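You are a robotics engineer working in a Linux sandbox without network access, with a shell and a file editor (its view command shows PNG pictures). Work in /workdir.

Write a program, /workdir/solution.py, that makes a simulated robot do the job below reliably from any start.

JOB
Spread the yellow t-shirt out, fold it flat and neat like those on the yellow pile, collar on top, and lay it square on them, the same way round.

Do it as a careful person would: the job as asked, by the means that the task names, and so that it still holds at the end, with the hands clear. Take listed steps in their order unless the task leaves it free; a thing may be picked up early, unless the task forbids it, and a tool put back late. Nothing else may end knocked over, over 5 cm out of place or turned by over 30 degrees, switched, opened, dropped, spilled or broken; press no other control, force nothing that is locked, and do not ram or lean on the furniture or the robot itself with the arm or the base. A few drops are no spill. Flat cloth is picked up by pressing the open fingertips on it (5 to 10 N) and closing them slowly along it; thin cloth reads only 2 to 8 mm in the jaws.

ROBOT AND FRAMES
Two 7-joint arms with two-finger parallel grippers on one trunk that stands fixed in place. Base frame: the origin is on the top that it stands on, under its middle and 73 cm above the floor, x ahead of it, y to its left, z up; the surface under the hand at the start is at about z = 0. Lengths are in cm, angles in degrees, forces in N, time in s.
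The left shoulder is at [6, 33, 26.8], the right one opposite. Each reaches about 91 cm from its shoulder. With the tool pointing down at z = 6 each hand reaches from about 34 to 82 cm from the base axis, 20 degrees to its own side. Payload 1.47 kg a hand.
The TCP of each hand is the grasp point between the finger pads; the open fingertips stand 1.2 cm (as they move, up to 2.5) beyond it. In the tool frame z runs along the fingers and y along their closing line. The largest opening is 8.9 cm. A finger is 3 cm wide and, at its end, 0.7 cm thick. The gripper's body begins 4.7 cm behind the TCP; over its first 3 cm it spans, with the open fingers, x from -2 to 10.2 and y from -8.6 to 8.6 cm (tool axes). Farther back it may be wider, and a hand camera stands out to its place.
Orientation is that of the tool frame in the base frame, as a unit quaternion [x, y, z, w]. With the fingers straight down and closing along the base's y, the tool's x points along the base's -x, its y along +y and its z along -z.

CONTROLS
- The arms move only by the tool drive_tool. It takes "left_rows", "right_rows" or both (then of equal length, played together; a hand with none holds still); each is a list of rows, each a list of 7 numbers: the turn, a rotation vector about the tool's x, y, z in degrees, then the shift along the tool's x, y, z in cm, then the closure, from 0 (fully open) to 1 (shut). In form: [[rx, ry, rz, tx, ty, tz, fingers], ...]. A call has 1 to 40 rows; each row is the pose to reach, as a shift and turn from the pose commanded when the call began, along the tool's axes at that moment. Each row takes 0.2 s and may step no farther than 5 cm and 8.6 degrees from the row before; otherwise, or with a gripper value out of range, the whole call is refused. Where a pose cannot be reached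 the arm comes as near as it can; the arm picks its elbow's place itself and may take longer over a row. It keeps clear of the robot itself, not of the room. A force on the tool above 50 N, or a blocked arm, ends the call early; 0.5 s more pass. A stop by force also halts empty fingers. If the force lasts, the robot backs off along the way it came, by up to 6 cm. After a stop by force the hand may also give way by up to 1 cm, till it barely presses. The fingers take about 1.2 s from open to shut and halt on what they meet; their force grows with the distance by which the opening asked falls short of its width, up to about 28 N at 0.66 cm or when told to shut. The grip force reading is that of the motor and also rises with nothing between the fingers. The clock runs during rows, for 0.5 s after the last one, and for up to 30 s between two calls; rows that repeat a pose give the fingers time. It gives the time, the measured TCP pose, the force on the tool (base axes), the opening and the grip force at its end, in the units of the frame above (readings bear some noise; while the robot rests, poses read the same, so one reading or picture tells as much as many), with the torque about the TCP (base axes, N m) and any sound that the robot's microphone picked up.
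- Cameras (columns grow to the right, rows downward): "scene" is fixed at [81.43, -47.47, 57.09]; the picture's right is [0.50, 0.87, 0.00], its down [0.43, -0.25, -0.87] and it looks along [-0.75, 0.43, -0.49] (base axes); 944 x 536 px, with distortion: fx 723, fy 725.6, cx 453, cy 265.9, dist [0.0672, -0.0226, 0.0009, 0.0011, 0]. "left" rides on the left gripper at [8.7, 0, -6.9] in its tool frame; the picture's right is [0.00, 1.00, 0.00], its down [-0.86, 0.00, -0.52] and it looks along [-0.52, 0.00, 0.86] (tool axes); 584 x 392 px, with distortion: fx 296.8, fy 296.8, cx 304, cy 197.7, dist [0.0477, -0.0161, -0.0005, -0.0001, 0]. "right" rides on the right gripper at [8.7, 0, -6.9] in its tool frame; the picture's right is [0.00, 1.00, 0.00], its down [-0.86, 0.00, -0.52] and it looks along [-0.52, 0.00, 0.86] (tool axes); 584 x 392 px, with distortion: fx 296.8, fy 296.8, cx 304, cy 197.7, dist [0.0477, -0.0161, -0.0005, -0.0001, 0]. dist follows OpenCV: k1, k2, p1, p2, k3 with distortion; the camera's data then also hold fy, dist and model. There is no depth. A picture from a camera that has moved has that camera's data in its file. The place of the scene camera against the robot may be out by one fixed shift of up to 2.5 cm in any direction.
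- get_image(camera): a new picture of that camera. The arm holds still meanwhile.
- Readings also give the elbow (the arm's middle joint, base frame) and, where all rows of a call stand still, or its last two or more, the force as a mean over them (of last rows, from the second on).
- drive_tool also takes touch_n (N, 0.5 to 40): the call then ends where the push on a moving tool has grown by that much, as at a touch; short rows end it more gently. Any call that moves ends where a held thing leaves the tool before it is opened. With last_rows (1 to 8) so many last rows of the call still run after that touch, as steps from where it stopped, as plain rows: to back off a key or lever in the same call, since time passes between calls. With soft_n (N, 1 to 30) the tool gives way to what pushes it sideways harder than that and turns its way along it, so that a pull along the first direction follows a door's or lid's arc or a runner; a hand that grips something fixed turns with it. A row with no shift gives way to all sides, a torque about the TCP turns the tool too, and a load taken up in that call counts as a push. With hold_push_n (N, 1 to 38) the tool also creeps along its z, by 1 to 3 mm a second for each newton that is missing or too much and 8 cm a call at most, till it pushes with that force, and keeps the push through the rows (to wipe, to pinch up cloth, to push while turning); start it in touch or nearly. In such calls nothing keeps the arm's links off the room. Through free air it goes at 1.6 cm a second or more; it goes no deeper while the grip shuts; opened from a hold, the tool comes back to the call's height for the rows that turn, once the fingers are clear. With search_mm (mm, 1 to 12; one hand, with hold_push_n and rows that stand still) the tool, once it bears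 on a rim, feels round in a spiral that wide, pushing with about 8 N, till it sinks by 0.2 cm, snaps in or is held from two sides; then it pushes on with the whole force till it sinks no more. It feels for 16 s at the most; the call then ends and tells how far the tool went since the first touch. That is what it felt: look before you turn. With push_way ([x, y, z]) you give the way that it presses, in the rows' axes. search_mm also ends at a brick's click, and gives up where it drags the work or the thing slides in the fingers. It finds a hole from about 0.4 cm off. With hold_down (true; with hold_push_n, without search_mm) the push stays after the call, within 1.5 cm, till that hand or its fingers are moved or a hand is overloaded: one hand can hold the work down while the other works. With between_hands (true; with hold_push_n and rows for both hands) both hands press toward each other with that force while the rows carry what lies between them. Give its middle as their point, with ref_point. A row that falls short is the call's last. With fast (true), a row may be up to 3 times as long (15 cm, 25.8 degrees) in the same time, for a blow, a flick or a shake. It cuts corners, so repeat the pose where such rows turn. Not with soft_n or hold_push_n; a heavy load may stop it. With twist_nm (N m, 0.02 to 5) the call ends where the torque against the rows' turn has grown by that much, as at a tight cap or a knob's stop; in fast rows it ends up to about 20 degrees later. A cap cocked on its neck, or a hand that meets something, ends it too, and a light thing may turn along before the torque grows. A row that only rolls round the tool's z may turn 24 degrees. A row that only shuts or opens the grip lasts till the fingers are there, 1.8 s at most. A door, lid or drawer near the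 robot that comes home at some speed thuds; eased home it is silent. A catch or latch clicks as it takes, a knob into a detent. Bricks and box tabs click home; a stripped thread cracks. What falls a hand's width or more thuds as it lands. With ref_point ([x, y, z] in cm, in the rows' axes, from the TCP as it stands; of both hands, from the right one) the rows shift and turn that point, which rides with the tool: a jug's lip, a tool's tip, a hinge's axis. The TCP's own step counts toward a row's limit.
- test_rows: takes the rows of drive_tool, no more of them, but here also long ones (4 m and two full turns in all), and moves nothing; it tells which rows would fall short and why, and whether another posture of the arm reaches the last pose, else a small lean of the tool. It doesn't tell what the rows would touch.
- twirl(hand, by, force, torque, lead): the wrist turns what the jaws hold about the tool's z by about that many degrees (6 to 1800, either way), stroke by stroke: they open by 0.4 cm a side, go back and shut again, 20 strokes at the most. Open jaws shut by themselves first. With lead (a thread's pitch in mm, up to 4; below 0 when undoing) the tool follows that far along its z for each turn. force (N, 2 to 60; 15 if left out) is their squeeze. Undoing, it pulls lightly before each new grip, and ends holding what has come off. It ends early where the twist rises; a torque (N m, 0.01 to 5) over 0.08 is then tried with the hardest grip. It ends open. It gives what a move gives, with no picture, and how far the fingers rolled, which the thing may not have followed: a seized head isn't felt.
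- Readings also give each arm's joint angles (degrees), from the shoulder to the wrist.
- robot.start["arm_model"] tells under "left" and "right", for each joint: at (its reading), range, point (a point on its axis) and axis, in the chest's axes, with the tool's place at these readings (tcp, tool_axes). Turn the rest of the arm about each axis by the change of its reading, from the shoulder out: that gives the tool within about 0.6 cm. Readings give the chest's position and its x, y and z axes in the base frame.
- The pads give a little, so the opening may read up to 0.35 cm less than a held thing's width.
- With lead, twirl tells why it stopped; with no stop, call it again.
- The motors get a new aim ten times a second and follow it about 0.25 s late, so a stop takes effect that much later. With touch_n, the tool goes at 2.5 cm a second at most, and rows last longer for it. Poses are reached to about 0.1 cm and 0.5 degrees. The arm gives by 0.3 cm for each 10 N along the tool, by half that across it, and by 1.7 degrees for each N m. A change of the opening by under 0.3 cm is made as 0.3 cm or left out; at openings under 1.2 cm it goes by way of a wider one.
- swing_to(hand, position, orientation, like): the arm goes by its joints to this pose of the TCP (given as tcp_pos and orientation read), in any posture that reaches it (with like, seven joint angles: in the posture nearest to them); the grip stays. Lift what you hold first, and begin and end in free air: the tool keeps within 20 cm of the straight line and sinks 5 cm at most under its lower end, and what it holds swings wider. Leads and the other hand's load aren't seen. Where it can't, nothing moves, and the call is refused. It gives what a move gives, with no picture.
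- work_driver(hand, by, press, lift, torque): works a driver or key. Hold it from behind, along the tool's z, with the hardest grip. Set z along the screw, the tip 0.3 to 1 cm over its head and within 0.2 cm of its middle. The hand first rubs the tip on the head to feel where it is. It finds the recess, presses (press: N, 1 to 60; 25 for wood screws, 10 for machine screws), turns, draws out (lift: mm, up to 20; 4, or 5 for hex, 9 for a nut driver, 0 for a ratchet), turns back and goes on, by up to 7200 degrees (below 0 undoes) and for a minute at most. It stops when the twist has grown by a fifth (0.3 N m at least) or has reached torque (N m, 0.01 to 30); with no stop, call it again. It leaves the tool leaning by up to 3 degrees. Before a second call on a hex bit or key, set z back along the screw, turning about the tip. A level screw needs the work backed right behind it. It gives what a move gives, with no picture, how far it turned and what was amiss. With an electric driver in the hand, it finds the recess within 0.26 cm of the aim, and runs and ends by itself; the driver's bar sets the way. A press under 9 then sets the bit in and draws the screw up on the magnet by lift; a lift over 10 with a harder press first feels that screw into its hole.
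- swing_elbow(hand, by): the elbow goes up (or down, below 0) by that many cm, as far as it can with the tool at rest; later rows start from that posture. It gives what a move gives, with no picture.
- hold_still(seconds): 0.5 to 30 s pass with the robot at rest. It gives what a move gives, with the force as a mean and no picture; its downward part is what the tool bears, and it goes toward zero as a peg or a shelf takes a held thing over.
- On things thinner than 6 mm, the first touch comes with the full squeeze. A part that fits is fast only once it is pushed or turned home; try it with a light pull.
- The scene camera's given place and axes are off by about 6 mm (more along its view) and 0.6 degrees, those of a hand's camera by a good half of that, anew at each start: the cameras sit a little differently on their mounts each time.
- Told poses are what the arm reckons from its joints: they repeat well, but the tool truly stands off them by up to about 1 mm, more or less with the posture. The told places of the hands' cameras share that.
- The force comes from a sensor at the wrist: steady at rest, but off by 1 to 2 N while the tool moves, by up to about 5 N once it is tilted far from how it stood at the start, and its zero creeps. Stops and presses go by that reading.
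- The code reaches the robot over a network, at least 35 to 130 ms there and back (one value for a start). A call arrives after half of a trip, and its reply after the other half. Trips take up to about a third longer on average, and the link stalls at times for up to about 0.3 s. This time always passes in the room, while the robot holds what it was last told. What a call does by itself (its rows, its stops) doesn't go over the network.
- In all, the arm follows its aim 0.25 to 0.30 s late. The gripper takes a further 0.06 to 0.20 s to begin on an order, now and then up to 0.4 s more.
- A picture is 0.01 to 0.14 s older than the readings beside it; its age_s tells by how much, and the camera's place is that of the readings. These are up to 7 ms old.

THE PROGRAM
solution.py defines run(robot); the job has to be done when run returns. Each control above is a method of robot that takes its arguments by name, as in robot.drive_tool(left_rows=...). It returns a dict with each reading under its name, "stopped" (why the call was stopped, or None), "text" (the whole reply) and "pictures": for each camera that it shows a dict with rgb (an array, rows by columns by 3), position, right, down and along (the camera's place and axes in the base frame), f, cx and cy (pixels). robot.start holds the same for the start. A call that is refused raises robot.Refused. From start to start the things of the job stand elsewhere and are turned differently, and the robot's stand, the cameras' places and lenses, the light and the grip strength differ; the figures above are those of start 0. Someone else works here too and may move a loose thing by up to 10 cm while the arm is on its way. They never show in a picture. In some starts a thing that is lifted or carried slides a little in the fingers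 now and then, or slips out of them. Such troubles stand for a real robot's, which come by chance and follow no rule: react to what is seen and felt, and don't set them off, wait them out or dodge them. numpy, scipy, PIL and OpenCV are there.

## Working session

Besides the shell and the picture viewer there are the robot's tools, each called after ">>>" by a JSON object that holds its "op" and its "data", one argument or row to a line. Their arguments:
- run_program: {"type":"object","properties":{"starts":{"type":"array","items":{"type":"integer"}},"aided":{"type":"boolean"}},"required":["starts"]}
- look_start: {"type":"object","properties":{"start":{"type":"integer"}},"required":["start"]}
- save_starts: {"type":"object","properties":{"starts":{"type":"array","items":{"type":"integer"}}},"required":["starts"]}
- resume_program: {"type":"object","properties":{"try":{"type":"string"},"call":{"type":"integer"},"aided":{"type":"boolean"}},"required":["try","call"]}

Start 0 reads:
clock: 0.0
left_tcp_pos: [46.08, -3.22, 28.35]
left_orientation: [0.002, 1.0, 0.0, -0.001]
left_ft_force: [0.0, 0.0, 0.0]
left_wrist_torque: [0.0, 0.0, 0.0]
left_grip_width: 8.87
left_grip_force: 0.1
left_joint angles: [35.5, 12.3, 7.5, 92.6, -1.5, 75.2, -137.0]
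left_elbow: [14.79, 25.91, 54.28]
right_tcp_pos: [39.1, -41.77, 33.23]
right_orientation: [0.0, 1.0, 0.0, 0.0]
right_ft_force: [0.0, 0.0, 0.0]
right_wrist_torque: [0.0, 0.0, 0.0]
right_grip_width: 8.87
right_grip_force: 0.0
right_joint angles: [-60.2, -33.5, 33.5, 124.4, 17.8, 84.9, 147.0]
right_elbow: [2.31, -20.7, 53.61]
chest position: [-0.01, -0.01, 26.78]
chest axes: [[1.0, 0.0, 0.0], [0.0, 1.0, 0.0], [0.0, 0.0, 1.0]]
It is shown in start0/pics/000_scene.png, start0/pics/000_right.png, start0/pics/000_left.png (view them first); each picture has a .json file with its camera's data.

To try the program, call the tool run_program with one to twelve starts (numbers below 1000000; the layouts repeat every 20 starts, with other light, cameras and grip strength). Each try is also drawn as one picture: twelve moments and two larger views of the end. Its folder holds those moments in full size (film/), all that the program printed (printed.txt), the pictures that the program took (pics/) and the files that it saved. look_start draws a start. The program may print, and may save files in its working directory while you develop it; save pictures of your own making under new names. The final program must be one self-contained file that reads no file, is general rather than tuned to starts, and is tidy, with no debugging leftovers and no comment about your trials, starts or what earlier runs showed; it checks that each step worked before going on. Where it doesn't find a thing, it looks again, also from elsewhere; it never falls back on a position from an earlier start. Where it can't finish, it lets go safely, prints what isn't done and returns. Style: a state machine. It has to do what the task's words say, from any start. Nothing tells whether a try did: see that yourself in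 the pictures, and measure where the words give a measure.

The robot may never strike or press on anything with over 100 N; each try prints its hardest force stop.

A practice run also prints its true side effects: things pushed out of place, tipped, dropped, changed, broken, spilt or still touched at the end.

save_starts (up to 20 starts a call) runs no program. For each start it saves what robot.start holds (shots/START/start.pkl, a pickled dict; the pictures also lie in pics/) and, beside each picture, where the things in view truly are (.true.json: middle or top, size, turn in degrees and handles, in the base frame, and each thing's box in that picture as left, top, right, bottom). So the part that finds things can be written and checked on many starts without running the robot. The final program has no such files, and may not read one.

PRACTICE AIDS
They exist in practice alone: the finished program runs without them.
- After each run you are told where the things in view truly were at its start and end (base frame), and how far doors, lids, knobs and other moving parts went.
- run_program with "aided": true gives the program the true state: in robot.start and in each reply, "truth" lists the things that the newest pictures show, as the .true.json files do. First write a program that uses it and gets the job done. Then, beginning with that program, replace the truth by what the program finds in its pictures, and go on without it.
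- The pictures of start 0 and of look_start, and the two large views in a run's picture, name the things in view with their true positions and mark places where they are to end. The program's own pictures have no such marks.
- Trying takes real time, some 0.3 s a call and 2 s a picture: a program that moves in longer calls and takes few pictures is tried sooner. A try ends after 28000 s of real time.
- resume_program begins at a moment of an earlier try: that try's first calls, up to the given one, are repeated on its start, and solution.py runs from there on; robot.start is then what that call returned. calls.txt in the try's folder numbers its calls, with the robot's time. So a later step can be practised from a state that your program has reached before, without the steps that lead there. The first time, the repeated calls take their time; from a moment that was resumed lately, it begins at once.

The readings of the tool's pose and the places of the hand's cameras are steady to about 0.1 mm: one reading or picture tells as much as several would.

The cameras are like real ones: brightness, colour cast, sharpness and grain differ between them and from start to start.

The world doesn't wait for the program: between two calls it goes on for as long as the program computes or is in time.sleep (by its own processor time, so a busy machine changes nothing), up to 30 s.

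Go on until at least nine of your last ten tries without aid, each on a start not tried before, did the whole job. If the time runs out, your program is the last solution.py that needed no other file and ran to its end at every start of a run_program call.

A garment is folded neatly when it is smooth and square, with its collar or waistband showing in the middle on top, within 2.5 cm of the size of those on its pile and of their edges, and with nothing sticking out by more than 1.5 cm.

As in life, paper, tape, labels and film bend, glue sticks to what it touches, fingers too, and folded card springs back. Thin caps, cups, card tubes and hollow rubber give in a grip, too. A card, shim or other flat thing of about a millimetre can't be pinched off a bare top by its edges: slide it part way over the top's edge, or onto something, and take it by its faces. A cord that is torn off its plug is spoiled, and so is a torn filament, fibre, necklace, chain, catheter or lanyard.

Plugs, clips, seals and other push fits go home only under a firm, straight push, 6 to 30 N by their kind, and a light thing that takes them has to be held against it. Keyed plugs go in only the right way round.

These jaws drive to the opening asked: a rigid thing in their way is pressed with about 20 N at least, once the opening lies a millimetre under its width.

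```bash
cd /workdir; ls -laR . | head -50; cat start0/pics/*.json; nproc; free -g; python3 -V; pip list 2>/dev/null
```

```text
.:
total 16
drwxr-xr-x  4 agent agent 4096 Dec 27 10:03 .
drwxr-xr-x 22 root  root  4096 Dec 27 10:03 ..
drwxr-xr-x  2 agent agent 4096 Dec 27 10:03 pics
drwxr-xr-x  3 agent agent 4096 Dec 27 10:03 start0

./pics:
total 8
drwxr-xr-x 2 agent agent 4096 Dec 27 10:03 .
drwxr-xr-x 4 agent agent 4096 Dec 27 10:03 ..

./start0:
total 12
drwxr-xr-x 3 agent agent 4096 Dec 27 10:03 .
drwxr-xr-x 4 agent agent 4096 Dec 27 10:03 ..
drwxr-xr-x 2 agent agent 4096 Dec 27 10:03 pics

./start0/pics:
total 1188
drwxr-xr-x 2 agent agent   4096 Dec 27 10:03 .
drwxr-xr-x 3 agent agent   4096 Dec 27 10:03 ..
-rw-r--r-- 1 agent agent    273 Jan  1  1970 000_left.json
-rw-r--r-- 1 agent agent 267717 Jan  1  1970 000_left.png
-rw-r--r-- 1 agent agent    272 Jan  1  1970 000_right.json
-rw-r--r-- 1 agent agent 322025 Jan  1  1970 000_right.png
-rw-r--r-- 1 agent agent    270 Jan  1  1970 000_scene.json
-rw-r--r-- 1 agent agent 601346 Jan  1  1970 000_scene.png
{"position": [37.38, -3.06, 35.3], "right": [0.0015, 1.0, -0.0009], "down": [0.8564, -0.0008, 0.5164], "along": [0.5164, -0.0015, -0.8564], "f": 296.8, "cx": 304.0, "cy": 197.7, "fy": 296.8, "dist": [0.0477, -0.0161, -0.0005, -0.0001, 0], "model": "radial", "age_s": 0.119}{"position": [30.4, -41.75, 40.19], "right": [-0.0012, 1.0, 0.0002], "down": [0.8558, 0.0009, 0.5174], "along": [0.5174, 0.0008, -0.8558], "f": 296.8, "cx": 304.0, "cy": 197.7, "fy": 296.8, "dist": [0.0477, -0.0161, -0.0005, -0.0001, 0], "model": "radial", "age_s": 0.123}{"position": [81.43, -47.47, 57.09], "right": [0.4993, 0.8665, 0.0], "down": [0.427, -0.246, -0.8702], "along": [-0.754, 0.4344, -0.4928], "f": 723.0, "cx": 453.0, "cy": 265.9, "fy":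 725.6, "dist": [0.0672, -0.0226, 0.0009, 0.0011, 0], "model": "radial", "age_s": 0.129}2
               total        used        free      shared  buff/cache   available
Mem:               3           0           3           0           0           3
Swap:              0           0           0
Python 3.13.15
```

View /workdir/start0/pics/000_scene.png

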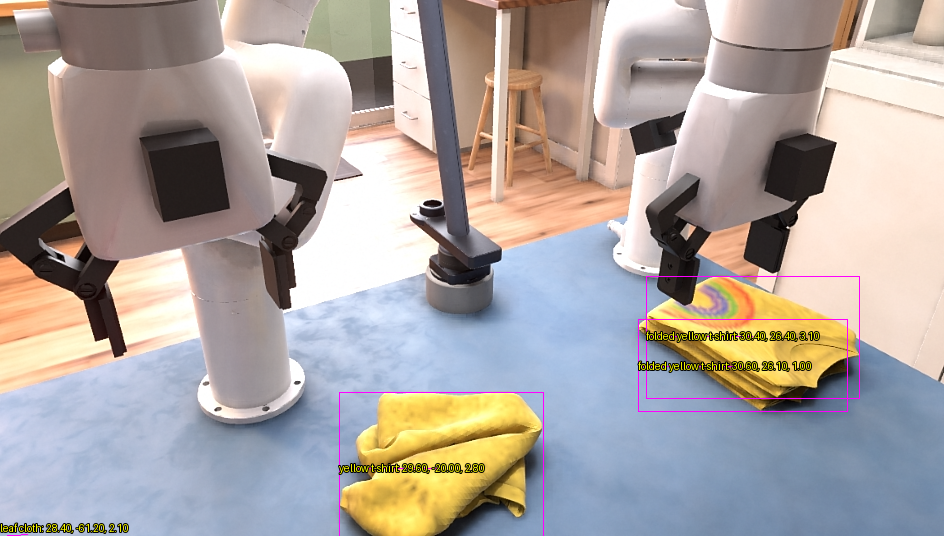

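View /workdir/start0/pics/000_left.png

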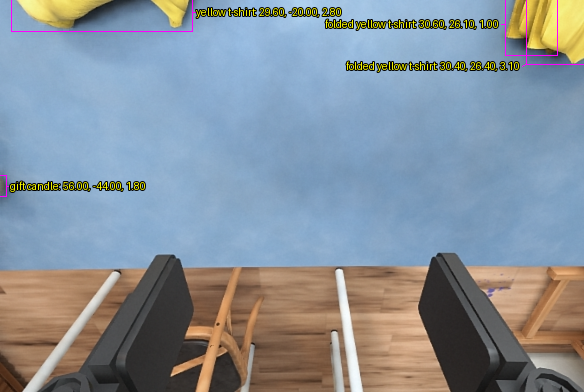

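View /workdir/start0/pics/000_right.png

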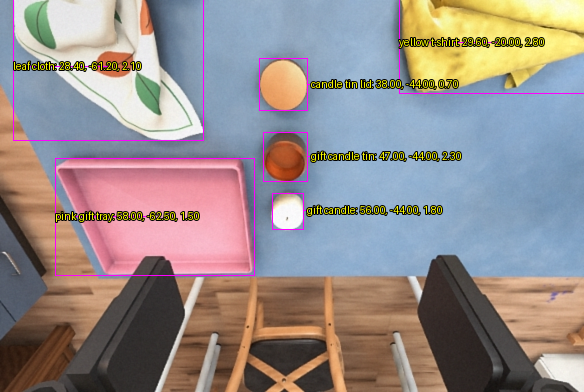

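>>> {"op": "save_starts", "data": {
  "starts": [0,1,2,3,4,5,6,7,8,9,10,11,12,13,14,15,16,17,18,19]
}}

```text
shots/0: start.pkl, pics/000_scene.true.json, pics/000_right.true.json, pics/000_left.true.json
shots/1: start.pkl, pics/000_scene.true.json, pics/000_right.true.json, pics/000_left.true.json
shots/2: start.pkl, pics/000_scene.true.json, pics/000_right.true.json, pics/000_left.true.json
shots/3: start.pkl, pics/000_scene.true.json, pics/000_right.true.json, pics/000_left.true.json
shots/4: start.pkl, pics/000_scene.true.json, pics/000_right.true.json, pics/000_left.true.json
shots/5: start.pkl, pics/000_scene.true.json, pics/000_right.true.json, pics/000_left.true.json
shots/6: start.pkl, pics/000_scene.true.json, pics/000_right.true.json, pics/000_left.true.json
shots/7: start.pkl, pics/000_scene.true.json, pics/000_right.true.json, pics/000_left.true.json
shots/8: start.pkl, pics/000_scene.true.json, pics/000_right.true.json, pics/000_left.true.json
shots/9: start.pkl, pics/000_scene.true.json, pics/000_right.true.json, pics/000_left.true.json
shots/10: start.pkl, pics/000_scene.true.json, pics/000_right.true.json, pics/000_left.true.json
shots/11: start.pkl, pics/000_scene.true.json, pics/000_right.true.json, pics/000_left.true.json
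shots/12: start.pkl, pics/000_scene.true.json, pics/000_right.true.json, pics/000_left.true.json
shots/13: start.pkl, pics/000_scene.true.json, pics/000_right.true.json, pics/000_left.true.json
shots/14: start.pkl, pics/000_scene.true.json, pics/000_right.true.json, pics/000_left.true.json
shots/15: start.pkl, pics/000_scene.true.json, pics/000_right.true.json, pics/000_left.true.json
shots/16: start.pkl, pics/000_scene.true.json, pics/000_right.true.json, pics/000_left.true.json
shots/17: start.pkl, pics/000_scene.true.json, pics/000_right.true.json, pics/000_left.true.json
shots/18: start.pkl, pics/000_scene.true.json, pics/000_right.true.json, pics/000_left.true.json
shots/19: start.pkl, pics/000_scene.true.json, pics/000_right.true.json, pics/000_left.true.json
```

```bash
cd /workdir; ls shots/0 shots/0/pics; cat shots/0/pics/*.true.json; python3 -c "
import numpy, scipy, cv2, PIL; print(numpy.__version__, scipy.__version__, cv2.__version__, PIL.__version__)
import pickle
d=pickle.load(open('shots/0/start.pkl','rb'))
for k,v in d.items():
    if k!='pictures': print(k,v)
print({k:(v if k!='rgb' else v.shape) for k,v in d['pictures']['left'].items()})
"; which gcc g++ cc clang; python3 -c "help('modules')" 2>/dev/null | head -100
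```

```text
shots/0:
pics
start.pkl

shots/0/pics:
000_left.json
000_left.png
000_left.true.json
000_right.json
000_right.png
000_right.true.json
000_scene.json
000_scene.png
000_scene.true.json
{"time_s": 0.0, "things": [{"name": "yellow t-shirt", "centre": [29.6, -20.0, 2.8], "corners": [[38.9, -26.3, 0.1], [29.6, -8.3, 2.3], [20.6, -16.0, 0.7], [29.3, -31.1, 1.2]], "top_z": 7.1, "own_corners": [[25.3, -22.8, 0.2], [27.6, -17.1, 0.2], [23.9, -14.9, 1.0], [30.8, -26.7, 0.1]], "lies_open": 0.21, "neck": [35.6, -18.2, 1.5], "box": [11, -8, 192, 31]}, {"name": "candle tin lid", "centre": [38.0, -44.0, 0.7], "size": [5.9, 5.9, 1.4], "yaw": -90.0, "tilt": 0, "foot_top_z": [0.0, 1.5]}, {"name": "gift candle tin", "centre": [47.0, -44.0, 2.3], "size": [5.8, 5.8, 4.5], "yaw": -90.0, "tilt": 0, "foot_top_z": [0.0, 4.5]}, {"name": "gift candle", "centre": [56.0, -44.0, 1.8], "size": [4.7, 4.7, 3.6], "yaw": -90.0, "tilt": 0, "foot_top_z": [0.0, 3.6], "box": [-1, 175, 6, 196]}, {"name": "leaf cloth", "centre": [28.4, -61.2, 2.1], "corners": [[43.9, -54.9, 1.0], [22.0, -52.9, 1.6], [22.4, -65.7, 2.6], [38.4, -70.2, 0.1]], "top_z": 6.2, "own_corners": [[18.5, -60.0, 1.0], [27.3, -57.9, 0.1], [43.9, -54.9, 1.0], [28.4, -72.2, 0.2]], "lies_open": 0.28}, {"name": "folded yellow t-shirt", "centre": [30.4, 26.4, 3.1], "size": [18.9, 22.9, 2.1], "yaw": -82.0, "tilt": 0, "foot_top_z": [2.1, 4.2], "box": [526, -8, 610, 64]}, {"name": "folded yellow t-shirt", "centre": [30.6, 26.1, 1.0], "size": [18.9, 22.9, 2.1], "yaw": -84.0, "tilt": 0, "foot_top_z": [-0.2, 2.2], "box": [505, -7, 557, 55]}, {"name": "pink gift tray", "centre": [58.0, -62.5, 1.5], "size": [24.5, 20.0, 3.0], "yaw": -90.0, "tilt": 0, "foot_top_z": [0.0, 3.0]}]}{"time_s": 0.0, "things": [{"name": "yellow t-shirt", "centre": [29.6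, -20.0, 2.8], "corners": [[38.9, -26.3, 0.1], [29.6, -8.3, 2.3], [20.6, -16.0, 0.7], [29.3, -31.1, 1.2]], "top_z": 7.1, "own_corners": [[25.3, -22.8, 0.2], [27.6, -17.1, 0.2], [23.9, -14.9, 1.0], [30.8, -26.7, 0.1]], "lies_open": 0.21, "neck": [35.6, -18.2, 1.5], "box": [399, -8, 610, 93]}, {"name": "candle tin lid", "centre": [38.0, -44.0, 0.7], "size": [5.9, 5.9, 1.4], "yaw": -90.0, "tilt": 0, "foot_top_z": [0.0, 1.5], "box": [259, 58, 307, 110]}, {"name": "gift candle tin", "centre": [47.0, -44.0, 2.3], "size": [5.8, 5.8, 4.5], "yaw": -90.0, "tilt": 0, "foot_top_z": [0.0, 4.5], "box": [263, 132, 307, 181]}, {"name": "gift candle", "centre": [56.0, -44.0, 1.8], "size": [4.7, 4.7, 3.6], "yaw": -90.0, "tilt": 0, "foot_top_z": [0.0, 3.6], "box": [272, 193, 303, 229]}, {"name": "leaf cloth", "centre": [28.4, -61.2, 2.1], "corners": [[43.9, -54.9, 1.0], [22.0, -52.9, 1.6], [22.4, -65.7, 2.6], [38.4, -70.2, 0.1]], "top_z": 6.2, "own_corners": [[18.5, -60.0, 1.0], [27.3, -57.9, 0.1], [43.9, -54.9, 1.0], [28.4, -72.2, 0.2]], "lies_open": 0.28, "box": [13, -8, 203, 140]}, {"name": "folded yellow t-shirt", "centre": [30.4, 26.4, 3.1], "size": [18.9, 22.9, 2.1], "yaw": -82.0, "tilt": 0, "foot_top_z": [2.1, 4.2]}, {"name": "folded yellow t-shirt", "centre": [30.6, 26.1, 1.0], "size": [18.9, 22.9, 2.1], "yaw": -84.0, "tilt": 0, "foot_top_z": [-0.2, 2.2]}, {"name": "pink gift tray", "centre": [58.0, -62.5, 1.5], "size": [24.5, 20.0, 3.0], "yaw": -90.0, "tilt": 0, "foot_top_z": [0.0, 3.0], "box": [55, 158, 254, 275]}]}{"time_s": 0.0, "things": [{"name": "yellow t-shirt", "centre": [29.6, -20.0, 2.8], "corners": [[38.9, -26.3, 0.1], [29.6, -8.3, 2.3], [20.6, -16.0, 0.7], [29.3, -31.1, 1.2]], "top_z": 7.1, "own_corners": [[25.3, -22.8, 0.2], [27.6, -17.1, 0.2], [23.9, -14.9, 1.0], [30.8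, -26.7, 0.1]], "lies_open": 0.21, "neck": [35.6, -18.2, 1.5], "box": [339, 392, 543, 544]}, {"name": "candle tin lid", "centre": [38.0, -44.0, 0.7], "size": [5.9, 5.9, 1.4], "yaw": -90.0, "tilt": 0, "foot_top_z": [0.0, 1.5]}, {"name": "gift candle tin", "centre": [47.0, -44.0, 2.3], "size": [5.8, 5.8, 4.5], "yaw": -90.0, "tilt": 0, "foot_top_z": [0.0, 4.5]}, {"name": "gift candle", "centre": [56.0, -44.0, 1.8], "size": [4.7, 4.7, 3.6], "yaw": -90.0, "tilt": 0, "foot_top_z": [0.0, 3.6]}, {"name": "leaf cloth", "centre": [28.4, -61.2, 2.1], "corners": [[43.9, -54.9, 1.0], [22.0, -52.9, 1.6], [22.4, -65.7, 2.6], [38.4, -70.2, 0.1]], "top_z": 6.2, "own_corners": [[18.5, -60.0, 1.0], [27.3, -57.9, 0.1], [43.9, -54.9, 1.0], [28.4, -72.2, 0.2]], "lies_open": 0.28, "box": [-33, 536, 87, 549]}, {"name": "folded yellow t-shirt", "centre": [30.4, 26.4, 3.1], "size": [18.9, 22.9, 2.1], "yaw": -82.0, "tilt": 0, "foot_top_z": [2.1, 4.2], "box": [646, 276, 859, 398]}, {"name": "folded yellow t-shirt", "centre": [30.6, 26.1, 1.0], "size": [18.9, 22.9, 2.1], "yaw": -84.0, "tilt": 0, "foot_top_z": [-0.2, 2.2], "box": [638, 319, 847, 411]}, {"name": "pink gift tray", "centre": [58.0, -62.5, 1.5], "size": [24.5, 20.0, 3.0], "yaw": -90.0, "tilt": 0, "foot_top_z": [0.0, 3.0]}]}2.3.5 1.16.1 4.12.0 12.3.0
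stopped None
text clock: 0.0
left_tcp_pos: [46.08, -3.22, 28.35]
left_orientation: [0.002, 1.0, 0.0, -0.001]
left_ft_force: [0.0, 0.0, 0.0]
left_wrist_torque: [0.0, 0.0, 0.0]
left_grip_width: 8.87
left_grip_force: 0.1
left_joint angles: [35.5, 12.3, 7.5, 92.6, -1.5, 75.2, -137.0]
left_elbow: [14.79, 25.91, 54.28]
right_tcp_pos: [39.1, -41.77, 33.23]
right_orientation: [0.0, 1.0, 0.0, 0.0]
right_ft_force: [0.0, 0.0, 0.0]
right_wrist_torque: [0.0, 0.0, 0.0]
right_grip_width: 8.87
right_grip_force: 0.0
right_joint angles: [-60.2, -33.5, 33.5, 124.4, 17.8, 84.9, 147.0]
right_elbow: [2.31, -20.7, 53.61]
chest position: [-0.01, -0.01, 26.78]
chest axes: [[1.0, 0.0, 0.0], [0.0, 1.0, 0.0], [0.0, 0.0, 1.0]]
clock 0.0
left_tcp_pos [46.08, -3.22, 28.35]
left_orientation [0.002, 1.0, 0.0, -0.001]
left_ft_force [0.0, 0.0, 0.0]
left_wrist_torque [0.0, 0.0, 0.0]
left_grip_width 8.87
left_grip_force 0.1
left_joint angles [35.5, 12.3, 7.5, 92.6, -1.5, 75.2, -137.0]
left_elbow [14.79, 25.91, 54.28]
right_tcp_pos [39.1, -41.77, 33.23]
right_orientation [0.0, 1.0, 0.0, 0.0]
right_ft_force [0.0, 0.0, 0.0]
right_wrist_torque [0.0, 0.0, 0.0]
right_grip_width 8.87
right_grip_force 0.0
right_joint angles [-60.2, -33.5, 33.5, 124.4, 17.8, 84.9, 147.0]
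right_elbow [2.31, -20.7, 53.61]
chest position [-0.01, -0.01, 26.78]
chest axes [[1.0, 0.0, 0.0], [0.0, 1.0, 0.0], [0.0, 0.0, 1.0]]
arm_model {'left': {'at': [35.46, 12.33, 7.45, 92.61, -1.53, 75.21, -137.01], 'range': [[-175.0, 175.0], [-116.0, 118.0], [-175.0, 175.0], [-3.0, 181.0], [-175.0, 175.0], [-95.0, 178.0], [-175.0, 175.0]], 'point': [[6.0, 33.0, 0.0], [6.0, 33.0, 0.0], [11.1, 29.37, 28.63], [14.84, 25.86, 27.52], [40.59, 2.02, 26.23], [40.59, 2.02, 26.23], [46.12, -3.19, 16.53]], 'axis': [[0.0, 0.0, -1.0], [0.5802, 0.8145, 0.0], [-0.174, 0.1239, -0.9769], [0.6785, 0.7341, -0.0277], [-0.705, 0.6613, 0.2561], [0.6838, 0.7297, -0.0018], [0.0019, 0.0008, 1.0]], 'slides': [False, False, False, False, False, False, False], 'tcp': [46.09, -3.2, 1.55], 'tool_axes': [[-1.0, 0.0026, 0.0018], [0.0026, 1.0, -0.0008], [-0.0019, -0.0008, -1.0]]}, 'right': {'at': [-60.22, -33.54, 33.48, 124.37, 17.82, 84.87, 146.97], 'range': [[-175.0, 175.0], [-116.0, 118.0], [-175.0, 175.0], [-3.0, 181.0], [-175.0, 175.0], [-95.0, 178.0], [-175.0, 175.0]], 'point': [[6.0, -33.0, 0.0], [6.0, -33.0, 0.0], [-2.04, -18.95, 24.43], [2.29, -20.68, 26.85], [32.74, -37.64, 31.1], [32.74, -37.64, 31.1], [39.11, -41.77, 21.4]], 'axis': [[0.0, 0.0, 1.0], [0.8679, 0.4967, 0.0], [-0.2744, 0.4795, 0.8335], [0.4955, 0.8134, -0.3048], [0.8352, -0.5426, -0.0903], [0.5448, 0.8386, 0.0], [-0.0006, 0.0004, -1.0]], 'slides': [False, False, False, False, False, False, False], 'tcp': [39.1, -41.77, 6.42], 'tool_axes': [[-1.0, -0.0003, 0.0006], [-0.0003, 1.0, 0.0004], [-0.0006, 0.0004, -1.0]]}}
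{'position': array([37.38, -3.06, 35.3 ]), 'right': array([ 1.5e-03,  1.0e+00, -9.0e-04]), 'down': array([ 8.564e-01, -8.000e-04,  5.164e-01]), 'along': array([ 0.5164, -0.0015, -0.8564]), 'f': 296.8, 'cx': 304.0, 'cy': 197.7, 'fy': 296.8, 'dist': array([ 0.0477, -0.0161, -0.0005, -0.0001,  0.    ]), 'model': 'radial', 'age_s': 0.119, 'rgb': (392, 584, 3)}

Please wait a moment while I gather a list of all available modules...

OpenGL              _stat               fcntl               readline
PIL                 _statistics         filecmp             reprlib
__future__          _string             fileinput           resource
__hello__           _strptime           fnmatch             rlcompleter
__phello__          _struct             fractions           robot_link
_abc                _suggestions        fsspec              runpy
_aix_support        _symtable           ftplib              sched
_android_support    _sysconfig          functools           scipy
_apple_support      _sysconfigdata__linux_x86_64-linux-gnu gc                  secrets
_ast                _testbuffer         genericpath         select
_asyncio            _testcapi           getopt              selectors
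_bisect             _testclinic         getpass             shelve
_blake2             _testclinic_limited gettext             shlex
_bz2                _testexternalinspection glfw                shutil
_codecs             _testimportmultiple glob                signal
_codecs_cn          _testinternalcapi   graphlib            site
_codecs_hk          _testlimitedcapi    grp                 smtplib
_codecs_iso2022     _testmultiphase     gzip                socket
_codecs_jp          _testsinglephase    hashlib             socketserver
_codecs_kr          _thread             heapq               sqlite3
_codecs_tw          _threading_local    hmac                sre_compile
_collections        _tokenize           html                sre_constants
_collections_abc    _tracemalloc        http                sre_parse
_colorize           _typing             idlelib             ssl
_compat_pickle      _uuid               imaplib             stat
_compression        _warnings           importlib           statistics
_contextvars        _weakref            importlib_resources string
_csv                _weakrefset         inspect             stringprep
_ctypes             _xxtestfuzz         io                  struct
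_ctypes_test        _zoneinfo           ipaddress           subprocess
_curses             abc                 itertools           symtable
_curses_panel       absl                json                sys
_datetime           antigravity         keyword             sysconfig
_dbm                argparse            linecache           syslog
_decimal            array               locale              tabnanny
_elementtree        ast                 logging             tarfile
_functools          asyncio             lzma                tempfile
_gdbm               atexit              mailbox             termios
_hashlib            base64              marshal             test
_heapq              bdb                 math                textwrap
_imp                binascii            mimetypes           this
_interpchannels     bisect              mmap                threading
_interpqueues       builtins            modulefinder        time
_interpreters       bz2                 mujoco              timeit
_io                 cProfile            multiprocessing     tkinter
_ios_support        calendar            netrc               token
_json               cmath               ntpath              tokenize
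_locale             cmd                 nturl2path          tomllib
_lsprof             code                numbers             trace
_lzma               codecs              numpy               traceback
_markupbase         codeop              opcode              tracemalloc
_md5                collections         operator            tty
_multibytecodec     colorsys            optparse            turtle
_multiprocessing    compileall          os                  turtledemo
_opcode             concurrent          pathlib             types
_opcode_metadata    configparser        pdb                 typing
_operator           contextlib          pickle              typing_extensions
_osx_support        contextvars         pickletools         unicodedata
_pickle             copy                pkgutil             unittest
_posixshmem         copyreg             platform            urllib
_posixsubprocess    csv                 plistlib            uuid
_py_abc             ctypes              poplib              venv
_pydatetime         curses              posix               warnings
_pydecimal          cv2                 posixpath           wave
_pyio               dataclasses         pprint              weakref
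_pylong             datetime            profile             webbrowser
_pyrepl             dbm                 pstats              wsgiref
_queue              decimal             pty                 xml
_random             difflib             pwd                 xmlrpc
_sha1               dis                 py_compile          xxlimited
_sha2               doctest             pyclbr              xxlimited_35
_sha3               email               pydoc               xxsubtype
_signal             encodings           pydoc_data          zipapp
_sitebuiltins       ensurepip           pyexpat             zipfile
_socket             enum                queue               zipimport
_sqlite3            errno               quopri              zipp
_sre                etils               random              zlib
_ssl                faulthandler        re                  zoneinfo

Enter any module name to get more help.  Or, type "modules spam" to search
for modules whose name or summary contain the string "spam".
which: no gcc in (/usr/local/sbin:/usr/local/bin:/usr/sbin:/usr/bin:/sbin:/bin)
which: no g++ in (/usr/local/sbin:/usr/local/bin:/usr/sbin:/usr/bin:/sbin:/bin)
which: no cc in (/usr/local/sbin:/usr/local/bin:/usr/sbin:/usr/bin:/sbin:/bin)
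which: no clang in (/usr/local/sbin:/usr/local/bin:/usr/sbin:/usr/bin:/sbin:/bin)
```

```bash
cd /workdir; mkdir -p w; cat > w/mont.py <<'E'
import cv2,sys,numpy as np
def mont(ims,cols,w=None):
    if w is None: w=ims[0].shape[1]
    h=int(ims[0].shape[0]*w/ims[0].shape[1])
    o=[]
    for i in ims:
        s=min(w/i.shape[1],h/i.shape[0])
        r=cv2.resize(i,(min(w,int(i.shape[1]*s+.5)),min(h,int(i.shape[0]*s+.5))),interpolation=cv2.INTER_AREA)
        c=np.zeros((h,w,3),np.uint8); c[:r.shape[0],:r.shape[1]]=r; o.append(c)
    while len(o)%cols: o.append(np.zeros_like(o[0]))
    return np.vstack([np.hstack(o[i:i+cols]) for i in range(0,len(o),cols)])
if __name__=='__main__':
    out,cols,w=sys.argv[1],int(sys.argv[2]),int(sys.argv[3])
    ims=[]
    for f in sys.argv[4:]:
        i=cv2.imread(f); cv2.putText(i,f[-28:],(5,20),0,0.6,(0,0,255),2); ims.append(i)
    cv2.imwrite(out,mont(ims,cols,w))
E
python3 w/mont.py w/m.png 4 480 $(for i in $(seq 0 19); do echo shots/$i/pics/000_scene.png; done)
python3 -c "
import json,pickle
for s in range(20):
    t=json.load(open(f'shots/{s}/pics/000_scene.true.json'))['things']
    d=pickle.load(open(f'shots/{s}/start.pkl','rb'))
    print(s,d['left_tcp_pos'],d['right_tcp_pos'],d['pictures']['scene']['position'],d['pictures']['scene']['along'], d['arm_model']['left']['point'][0])
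    for x in t:
        print('    ',x['name'],x['centre'],x.get('size',''),x.get('yaw',''),x.get('lies_open',''),x.get('top_z',''))
" | cut -c1-150 | head -90; python3 -c "import mujoco; print(mujoco.__version__)"
```

```text
0 [46.08, -3.22, 28.35] [39.1, -41.77, 33.23] [ 81.43 -47.47  57.09] [-0.754   0.4344 -0.4928] [6.0, 33.0, 0.0]
     yellow t-shirt [29.6, -20.0, 2.8]   0.21 7.1
     candle tin lid [38.0, -44.0, 0.7] [5.9, 5.9, 1.4] -90.0  
     gift candle tin [47.0, -44.0, 2.3] [5.8, 5.8, 4.5] -90.0  
     gift candle [56.0, -44.0, 1.8] [4.7, 4.7, 3.6] -90.0  
     leaf cloth [28.4, -61.2, 2.1]   0.28 6.2
     folded yellow t-shirt [30.4, 26.4, 3.1] [18.9, 22.9, 2.1] -82.0  
     folded yellow t-shirt [30.6, 26.1, 1.0] [18.9, 22.9, 2.1] -84.0  
     pink gift tray [58.0, -62.5, 1.5] [24.5, 20.0, 3.0] -90.0  
1 [46.33, -0.78, 28.6] [45.36, -45.32, 26.22] [ 83.46 -26.3   65.74] [-0.7958  0.0658 -0.602 ] [6.0, 33.0, 0.0]
     yellow t-shirt [32.7, -11.2, 2.8]   0.2 7.1
     gift candle tin [42.0, -39.0, 2.3] [5.8, 5.8, 4.5] -90.0  
     gift candle [51.0, -39.0, 1.8] [4.7, 4.7, 3.6] -90.0  
     candle tin lid [33.0, -39.0, 0.7] [5.9, 5.9, 1.4] -90.0  
     pink gift tray [53.0, -57.5, 1.5] [24.5, 20.0, 3.0] -90.0  
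     leaf cloth [23.4, -56.2, 2.1]   0.28 6.2
     folded yellow t-shirt [27.1, 23.4, 3.1] [18.9, 22.9, 2.1] -83.0  
     folded yellow t-shirt [27.3, 23.0, 1.0] [18.9, 22.9, 2.1] -85.0  
2 [53.36, 3.72, 31.42] [35.4, -29.8, 35.07] [ -9.74 -54.92  60.16] [ 0.5665  0.6445 -0.5135] [6.0, 33.0, 0.0]
     yellow t-shirt [34.2, -12.3, 2.8]   0.2 7.1
     candle tin lid [38.0, -44.0, 0.7] [5.9, 5.9, 1.4] -90.0  
     gift candle tin [47.0, -44.0, 2.3] [5.8, 5.8, 4.5] -90.0  
     gift candle [56.0, -44.0, 1.8] [4.7, 4.7, 3.6] -90.0  
     folded yellow t-shirt [28.5, 24.1, 3.1] [18.9, 22.9, 2.1] -69.0  
     folded yellow t-shirt [28.7, 23.4, 1.0] [18.9, 22.9, 2.1] -72.0  
3 [46.11, -3.12, 28.51] [38.69, -36.79, 28.83] [  2.61 -67.82  66.05] [ 0.3446  0.7364 -0.5823] [6.0, 33.0, 0.0]
     yellow t-shirt [29.9, -13.6, 2.8]   0.2 7.1
     candle tin lid [38.0, -44.0, 0.7] [5.9, 5.9, 1.4] -90.0  
     gift candle tin [47.0, -44.0, 2.3] [5.8, 5.8, 4.5] -90.0  
     gift candle [56.0, -44.0, 1.8] [4.7, 4.7, 3.6] -90.0  
     leaf cloth [28.4, -61.2, 2.1]   0.28 6.2
     folded yellow t-shirt [28.8, 19.9, 3.1] [18.9, 22.9, 2.1] -94.0  
     folded yellow t-shirt [28.6, 18.6, 1.0] [18.9, 22.9, 2.1] -97.0  
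     pink gift tray [58.0, -62.5, 1.5] [24.5, 20.0, 3.0] -90.0  
4 [46.21, -2.27, 31.58] [41.0, -38.89, 30.83] [ 66.53 -26.92  79.45] [-0.6166  0.1614 -0.7705] [6.0, 33.0, 0.0]
     yellow t-shirt [27.0, -12.8, 2.8]   0.2 7.1
     gift candle [46.0, -44.0, 1.8] [4.7, 4.7, 3.6] -90.0  
     gift candle tin [37.0, -44.0, 2.3] [5.8, 5.8, 4.5] -90.0  
     candle tin lid [28.0, -44.0, 0.7] [5.9, 5.9, 1.4] -90.0  
     pink gift tray [48.0, -62.5, 1.5] [24.5, 20.0, 3.0] -90.0  
     folded yellow t-shirt [22.7, 15.5, 3.1] [18.9, 22.9, 2.1] -101.0  
     folded yellow t-shirt [22.3, 14.4, 1.0] [18.9, 22.9, 2.1] -104.0  
     leaf cloth [18.4, -61.2, 2.1]   0.28 6.2
5 [46.2, -2.44, 30.82] [36.58, -46.31, 33.17] [ 86.93 -24.23  63.1 ] [-0.8055  0.0164 -0.5923] [6.0, 33.0, 0.0]
     yellow t-shirt [36.3, -20.3, 2.8]   0.2 7.1
     candle tin lid [38.0, -44.0, 0.7] [5.9, 5.9, 1.4] -90.0  
     gift candle tin [47.0, -44.0, 2.3] [5.8, 5.8, 4.5] -90.0  
     leaf cloth [28.4, -61.2, 2.1]   0.28 6.2
     gift candle [56.0, -44.0, 1.8] [4.7, 4.7, 3.6] -90.0  
     pink gift tray [58.0, -62.5, 1.5] [24.5, 20.0, 3.0] -90.0  
     folded yellow t-shirt [29.0, 24.8, 3.1] [18.9, 22.9, 2.1] -94.0  
     folded yellow t-shirt [28.8, 23.6, 1.0] [18.9, 22.9, 2.1] -96.0  
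6 [31.7, -4.59, 36.68] [44.4, -47.2, 30.95] [ 68.65 -31.67  77.93] [-0.6285  0.0918 -0.7724] [6.0, 33.0, 0.0]
     yellow t-shirt [31.6, -18.8, 2.8]   0.2 7.1
     gift candle tin [47.0, -44.0, 2.3] [5.8, 5.8, 4.5] -90.0  
     candle tin lid [38.0, -44.0, 0.7] [5.9, 5.9, 1.4] -90.0  
     gift candle [56.0, -44.0, 1.8] [4.7, 4.7, 3.6] -90.0  
     leaf cloth [28.4, -61.2, 2.1]   0.28 6.2
     pink gift tray [58.0, -62.5, 1.5] [24.5, 20.0, 3.0] -90.0  
     folded yellow t-shirt [29.6, 24.0, 3.1] [18.9, 22.9, 2.1] -101.0  
7 [46.26, -1.48, 28.26] [36.94, -52.67, 31.05] [ 82.86 -25.3   71.1 ] [-0.7321 -0.0111 -0.6812] [6.0, 33.0, 0.0]
     yellow t-shirt [37.1, -19.4, 2.8]   0.2 7.1
     candle tin lid [38.0, -44.0, 0.7] [5.9, 5.9, 1.4] -90.0  
     leaf cloth [28.4, -61.2, 2.1]   0.28 6.2
     gift candle tin [47.0, -44.0, 2.3] [5.8, 5.8, 4.5] -90.0  
     gift candle [56.0, -44.0, 1.8] [4.7, 4.7, 3.6] -90.0  
     pink gift tray [58.0, -62.5, 1.5] [24.5, 20.0, 3.0] -90.0  
     folded yellow t-shirt [28.3, 26.4, 3.1] [18.9, 22.9, 2.1] -83.0  
     folded yellow t-shirt [28.5, 26.0, 1.0] [18.9, 22.9, 2.1] -86.0  
8 [38.62, -6.49, 32.54] [43.93, -46.12, 33.44] [ 78.38 -54.04  61.1 ] [-0.7097  0.4627 -0.5312] [6.0, 33.0, 0.0]
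     yellow t-shirt [33.3, -17.4, 2.8]   0.2 7.1
     gift candle tin [47.0, -44.0, 2.3] [5.8, 5.8, 4.5] -90.0  
     candle tin lid [38.0, -44.0, 0.7] [5.9, 5.9, 1.4] -90.0  
     gift candle [56.0, -44.0, 1.8] [4.7, 4.7, 3.6] -90.0  
     leaf cloth [28.4, -61.2, 2.1]   0.28 6.2
     folded yellow t-shirt [29.9, 16.4, 3.1] [18.9, 22.9, 2.1] -105.0  
     pink gift tray [58.0, -62.5, 1.5] [24.5, 20.0, 3.0] -90.0  
     folded yellow t-shirt [29.5, 15.6, 1.0] [18.9, 22.9, 2.1] -107.0  
9 [46.27, -1.0, 33.5] [36.43, -39.49, 33.49] [ 76.03 -54.5   61.05] [-0.6167  0.5549 -0.5583] [6.0, 33.0, 0.0]
     yellow t-shirt [36.0, -20.0, 2.8]   0.2 7.1
     candle tin lid [38.0, -44.0, 0.7] [5.9, 5.9, 1.4] -90.0  
     gift candle tin [47.0, -44.0, 2.3] [5.8, 5.8, 4.5] -90.0  
     gift candle [56.0, -44.0, 1.8] [4.7, 4.7, 3.6] -90.0  
     leaf cloth [28.4, -61.2, 2.1]   0.28 6.2
     folded yellow t-shirt [31.1, 20.5, 3.1] [18.9, 22.9, 2.1] -95.0  
     folded yellow t-shirt [30.9, 19.3, 1.0] [18.9, 22.9, 2.1] -97.0  
10 [51.15, 8.73, 32.18] [43.99, -37.29, 31.62] [70.74 -1.09 82.37] [-0.5631 -0.2504 -0.7876] [6.0, 33.0, 0.0]
     yellow t-shirt [30.6, -6.9, 2.8]   0.2 7.1
     gift candle tin [47.0, -39.0, 2.3] [5.8, 5.8, 4.5] -90.0  
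     candle tin lid [38.0, -39.0, 0.7] [5.9, 5.9, 1.4] -90.0  
3.10.0
```

View /workdir/w/m.png

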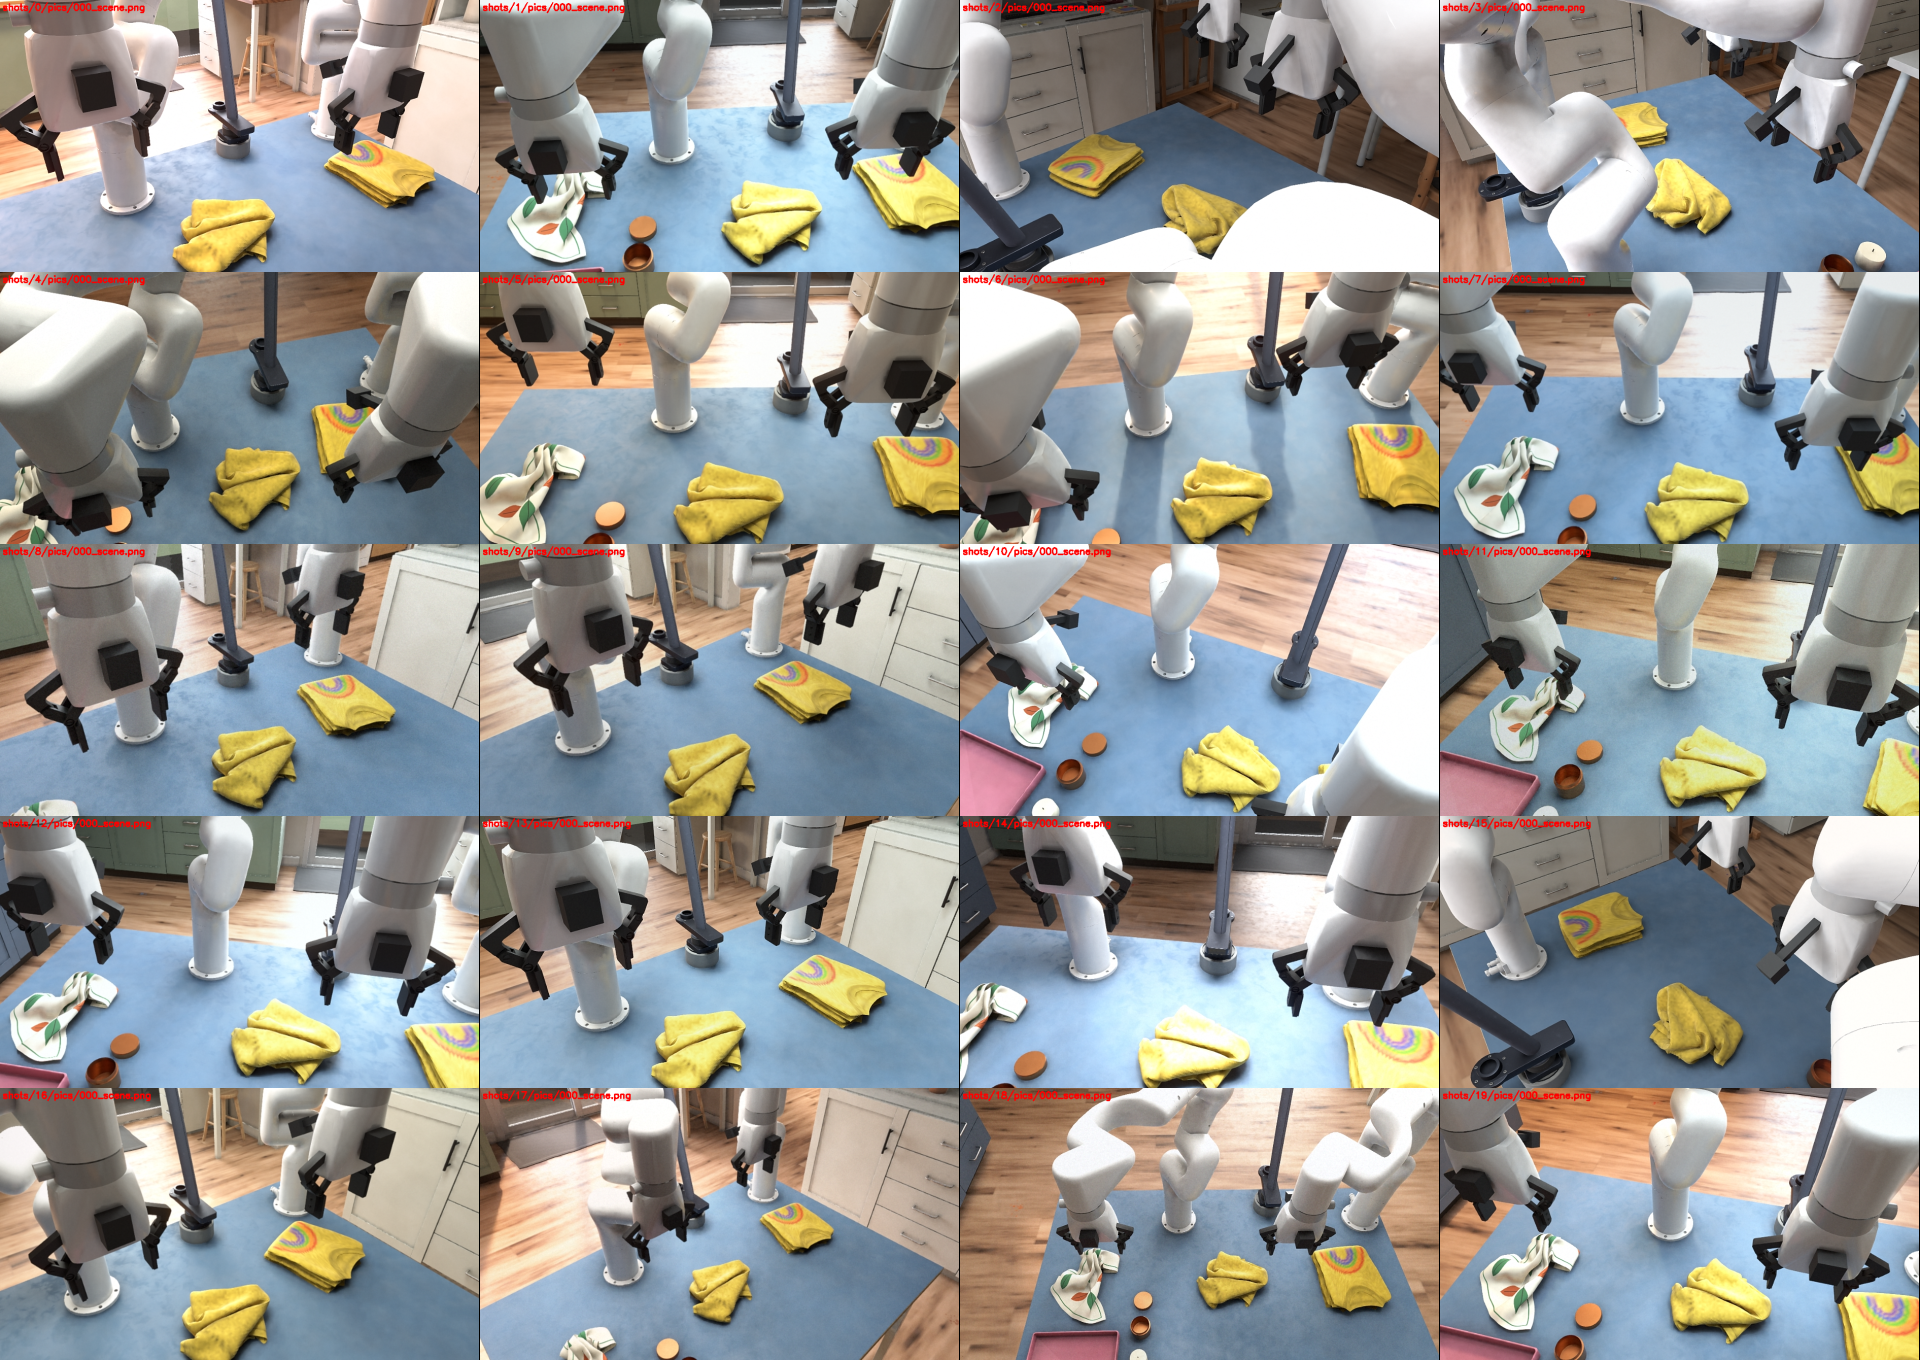

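```bash
cd /workdir; python3 -c "
import json,pickle,numpy as np
for s in range(20):
    t=json.load(open(f'shots/{s}/pics/000_scene.true.json'))['things']
    T={x['name']:x for x in t}
    sh=T['yellow t-shirt']; c=np.array(sh['centre']); n=np.array(sh['neck'])-c
    a=np.arctan2(n[1],n[0]); R=np.array([[np.cos(a),np.sin(a),0],[-np.sin(a),np.cos(a),0],[0,0,1]])
    p=[x for x in t if x['name'].startswith('folded')]
    print(s,c,round(np.degrees(a)),np.round((np.array(sh['own_corners'])-c)@R.T,1)[:,:2].tolist(),p[0]['centre'],p[0]['yaw'],p[0]['size'],T.get('gift candle tin',{}).get('centre'))
"
python3 w/mont.py w/m.png 4 480 $(for i in 0 1 2 3 4 6 8 10 12 14; do echo shots/$i/pics/000_right.png shots/$i/pics/000_left.png; done)
python3 - <<'E'
import cv2,json,numpy as np,sys
sys.path.insert(0,'w')
from mont import mont
ims=[]
for s in (5,6,2,15,9,13):
    im=cv2.imread(f'shots/{s}/pics/000_scene.png')
    t=json.load(open(f'shots/{s}/pics/000_scene.true.json'))['things']
    for x in t:
        if x['name']=='yellow t-shirt' or (x['name'].startswith('folded') and x['centre'][2]>2):
            b=x['box']; cx=(b[0]+b[2])//2; cy=(b[1]+b[3])//2
            ims.append(cv2.resize(cv2.getRectSubPix(im,(260,220),(cx,cy)),None,fx=2,fy=2,interpolation=cv2.INTER_CUBIC))
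cv2.imwrite('w/m2.png',mont(ims,4,480))
E
```

```text
0 [ 29.6 -20.    2.8] 17 [[-4.9, -1.4], [-1.1, 3.4], [-4.0, 6.5], [-0.8, -6.8]] [30.4, 26.4, 3.1] -82.0 [18.9, 22.9, 2.1] [47.0, -44.0, 2.3]
1 [ 32.7 -11.2   2.8] 30 [[-4.9, -1.6], [-1.1, 3.3], [-4.2, 6.4], [-0.8, -6.9]] [27.1, 23.4, 3.1] -83.0 [18.9, 22.9, 2.1] [42.0, -39.0, 2.3]
2 [ 34.2 -12.3   2.8] 24 [[-4.9, -1.5], [-1.2, 3.3], [-4.1, 6.5], [-0.8, -6.8]] [28.5, 24.1, 3.1] -69.0 [18.9, 22.9, 2.1] [47.0, -44.0, 2.3]
3 [ 29.9 -13.6   2.8] 17 [[-4.9, -1.6], [-1.1, 3.4], [-4.1, 6.5], [-0.7, -6.8]] [28.8, 19.9, 3.1] -94.0 [18.9, 22.9, 2.1] [47.0, -44.0, 2.3]
4 [ 27.  -12.8   2.8] 27 [[-4.9, -1.5], [-1.1, 3.3], [-4.2, 6.4], [-0.7, -6.9]] [22.7, 15.5, 3.1] -101.0 [18.9, 22.9, 2.1] [37.0, -44.0, 2.3]
5 [ 36.3 -20.3   2.8] 27 [[-4.9, -1.6], [-1.2, 3.3], [-4.2, 6.4], [-0.8, -6.9]] [29.0, 24.8, 3.1] -94.0 [18.9, 22.9, 2.1] [47.0, -44.0, 2.3]
6 [ 31.6 -18.8   2.8] 18 [[-4.8, -1.5], [-1.1, 3.3], [-4.1, 6.4], [-0.7, -6.8]] [29.6, 24.0, 3.1] -101.0 [18.9, 22.9, 2.1] [47.0, -44.0, 2.3]
7 [ 37.1 -19.4   2.8] 26 [[-4.9, -1.5], [-1.2, 3.3], [-4.2, 6.5], [-0.8, -6.9]] [28.3, 26.4, 3.1] -83.0 [18.9, 22.9, 2.1] [47.0, -44.0, 2.3]
8 [ 33.3 -17.4   2.8] 24 [[-4.9, -1.5], [-1.2, 3.3], [-4.2, 6.4], [-0.7, -6.9]] [29.9, 16.4, 3.1] -105.0 [18.9, 22.9, 2.1] [47.0, -44.0, 2.3]
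9 [ 36.  -20.    2.8] 26 [[-4.9, -1.5], [-1.2, 3.3], [-4.1, 6.4], [-0.8, -6.9]] [31.1, 20.5, 3.1] -95.0 [18.9, 22.9, 2.1] [47.0, -44.0, 2.3]
10 [30.6 -6.9  2.8] 21 [[-5.0, -1.5], [-1.2, 3.3], [-4.2, 6.5], [-0.8, -6.9]] [29.5, 23.6, 3.1] -74.0 [18.9, 22.9, 2.1] [47.0, -39.0, 2.3]
11 [ 35.  -16.5   2.8] 27 [[-4.9, -1.5], [-1.1, 3.3], [-4.1, 6.5], [-0.8, -6.9]] [28.4, 25.9, 3.1] -102.0 [18.9, 22.9, 2.1] [47.0, -44.0, 2.3]
12 [ 30.8 -11.5   2.8] 18 [[-4.9, -1.5], [-1.0, 3.4], [-4.0, 6.5], [-0.8, -6.8]] [30.5, 25.4, 3.1] -77.0 [18.9, 22.9, 2.1] [47.0, -44.0, 2.3]
13 [ 29.7 -20.8   2.8] 20 [[-5.0, -1.4], [-1.1, 3.4], [-4.1, 6.6], [-0.9, -6.8]] [32.8, 19.3, 3.1] -79.0 [18.9, 22.9, 2.1] [47.0, -44.0, 2.3]
14 [30.4 -2.8  2.8] 18 [[-4.9, -1.5], [-1.0, 3.4], [-4.0, 6.5], [-0.7, -6.8]] [29.4, 37.8, 3.1] -90.0 [18.9, 22.9, 2.1] [47.0, -34.0, 2.3]
15 [31.3 -9.6  2.8] 18 [[-4.8, -1.5], [-1.1, 3.3], [-4.0, 6.5], [-0.7, -6.8]] [30.2, 33.3, 3.1] -94.0 [18.9, 22.9, 2.1] [47.0, -34.0, 2.3]
16 [ 32.1 -12.8   2.8] 20 [[-4.9, -1.5], [-1.2, 3.3], [-4.1, 6.5], [-0.8, -6.8]] [28.2, 20.3, 3.1] -72.0 [18.9, 22.9, 2.1] [47.0, -44.0, 2.3]
17 [ 32.4 -15.7   2.8] 25 [[-5.0, -1.5], [-1.1, 3.4], [-4.1, 6.5], [-0.8, -6.9]] [29.9, 24.7, 3.1] -102.0 [18.9, 22.9, 2.1] [47.0, -39.0, 2.3]
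18 [ 31.3 -16.    2.8] 19 [[-4.9, -1.5], [-1.2, 3.4], [-4.1, 6.5], [-0.8, -6.8]] [31.3, 21.9, 3.1] -83.0 [18.9, 22.9, 2.1] [47.0, -44.0, 2.3]
19 [ 27.3 -16.5   2.8] 14 [[-4.9, -1.5], [-1.1, 3.4], [-4.1, 6.6], [-0.7, -6.8]] [28.5, 20.3, 3.1] -80.0 [18.9, 22.9, 2.1] [47.0, -44.0, 2.3]
```

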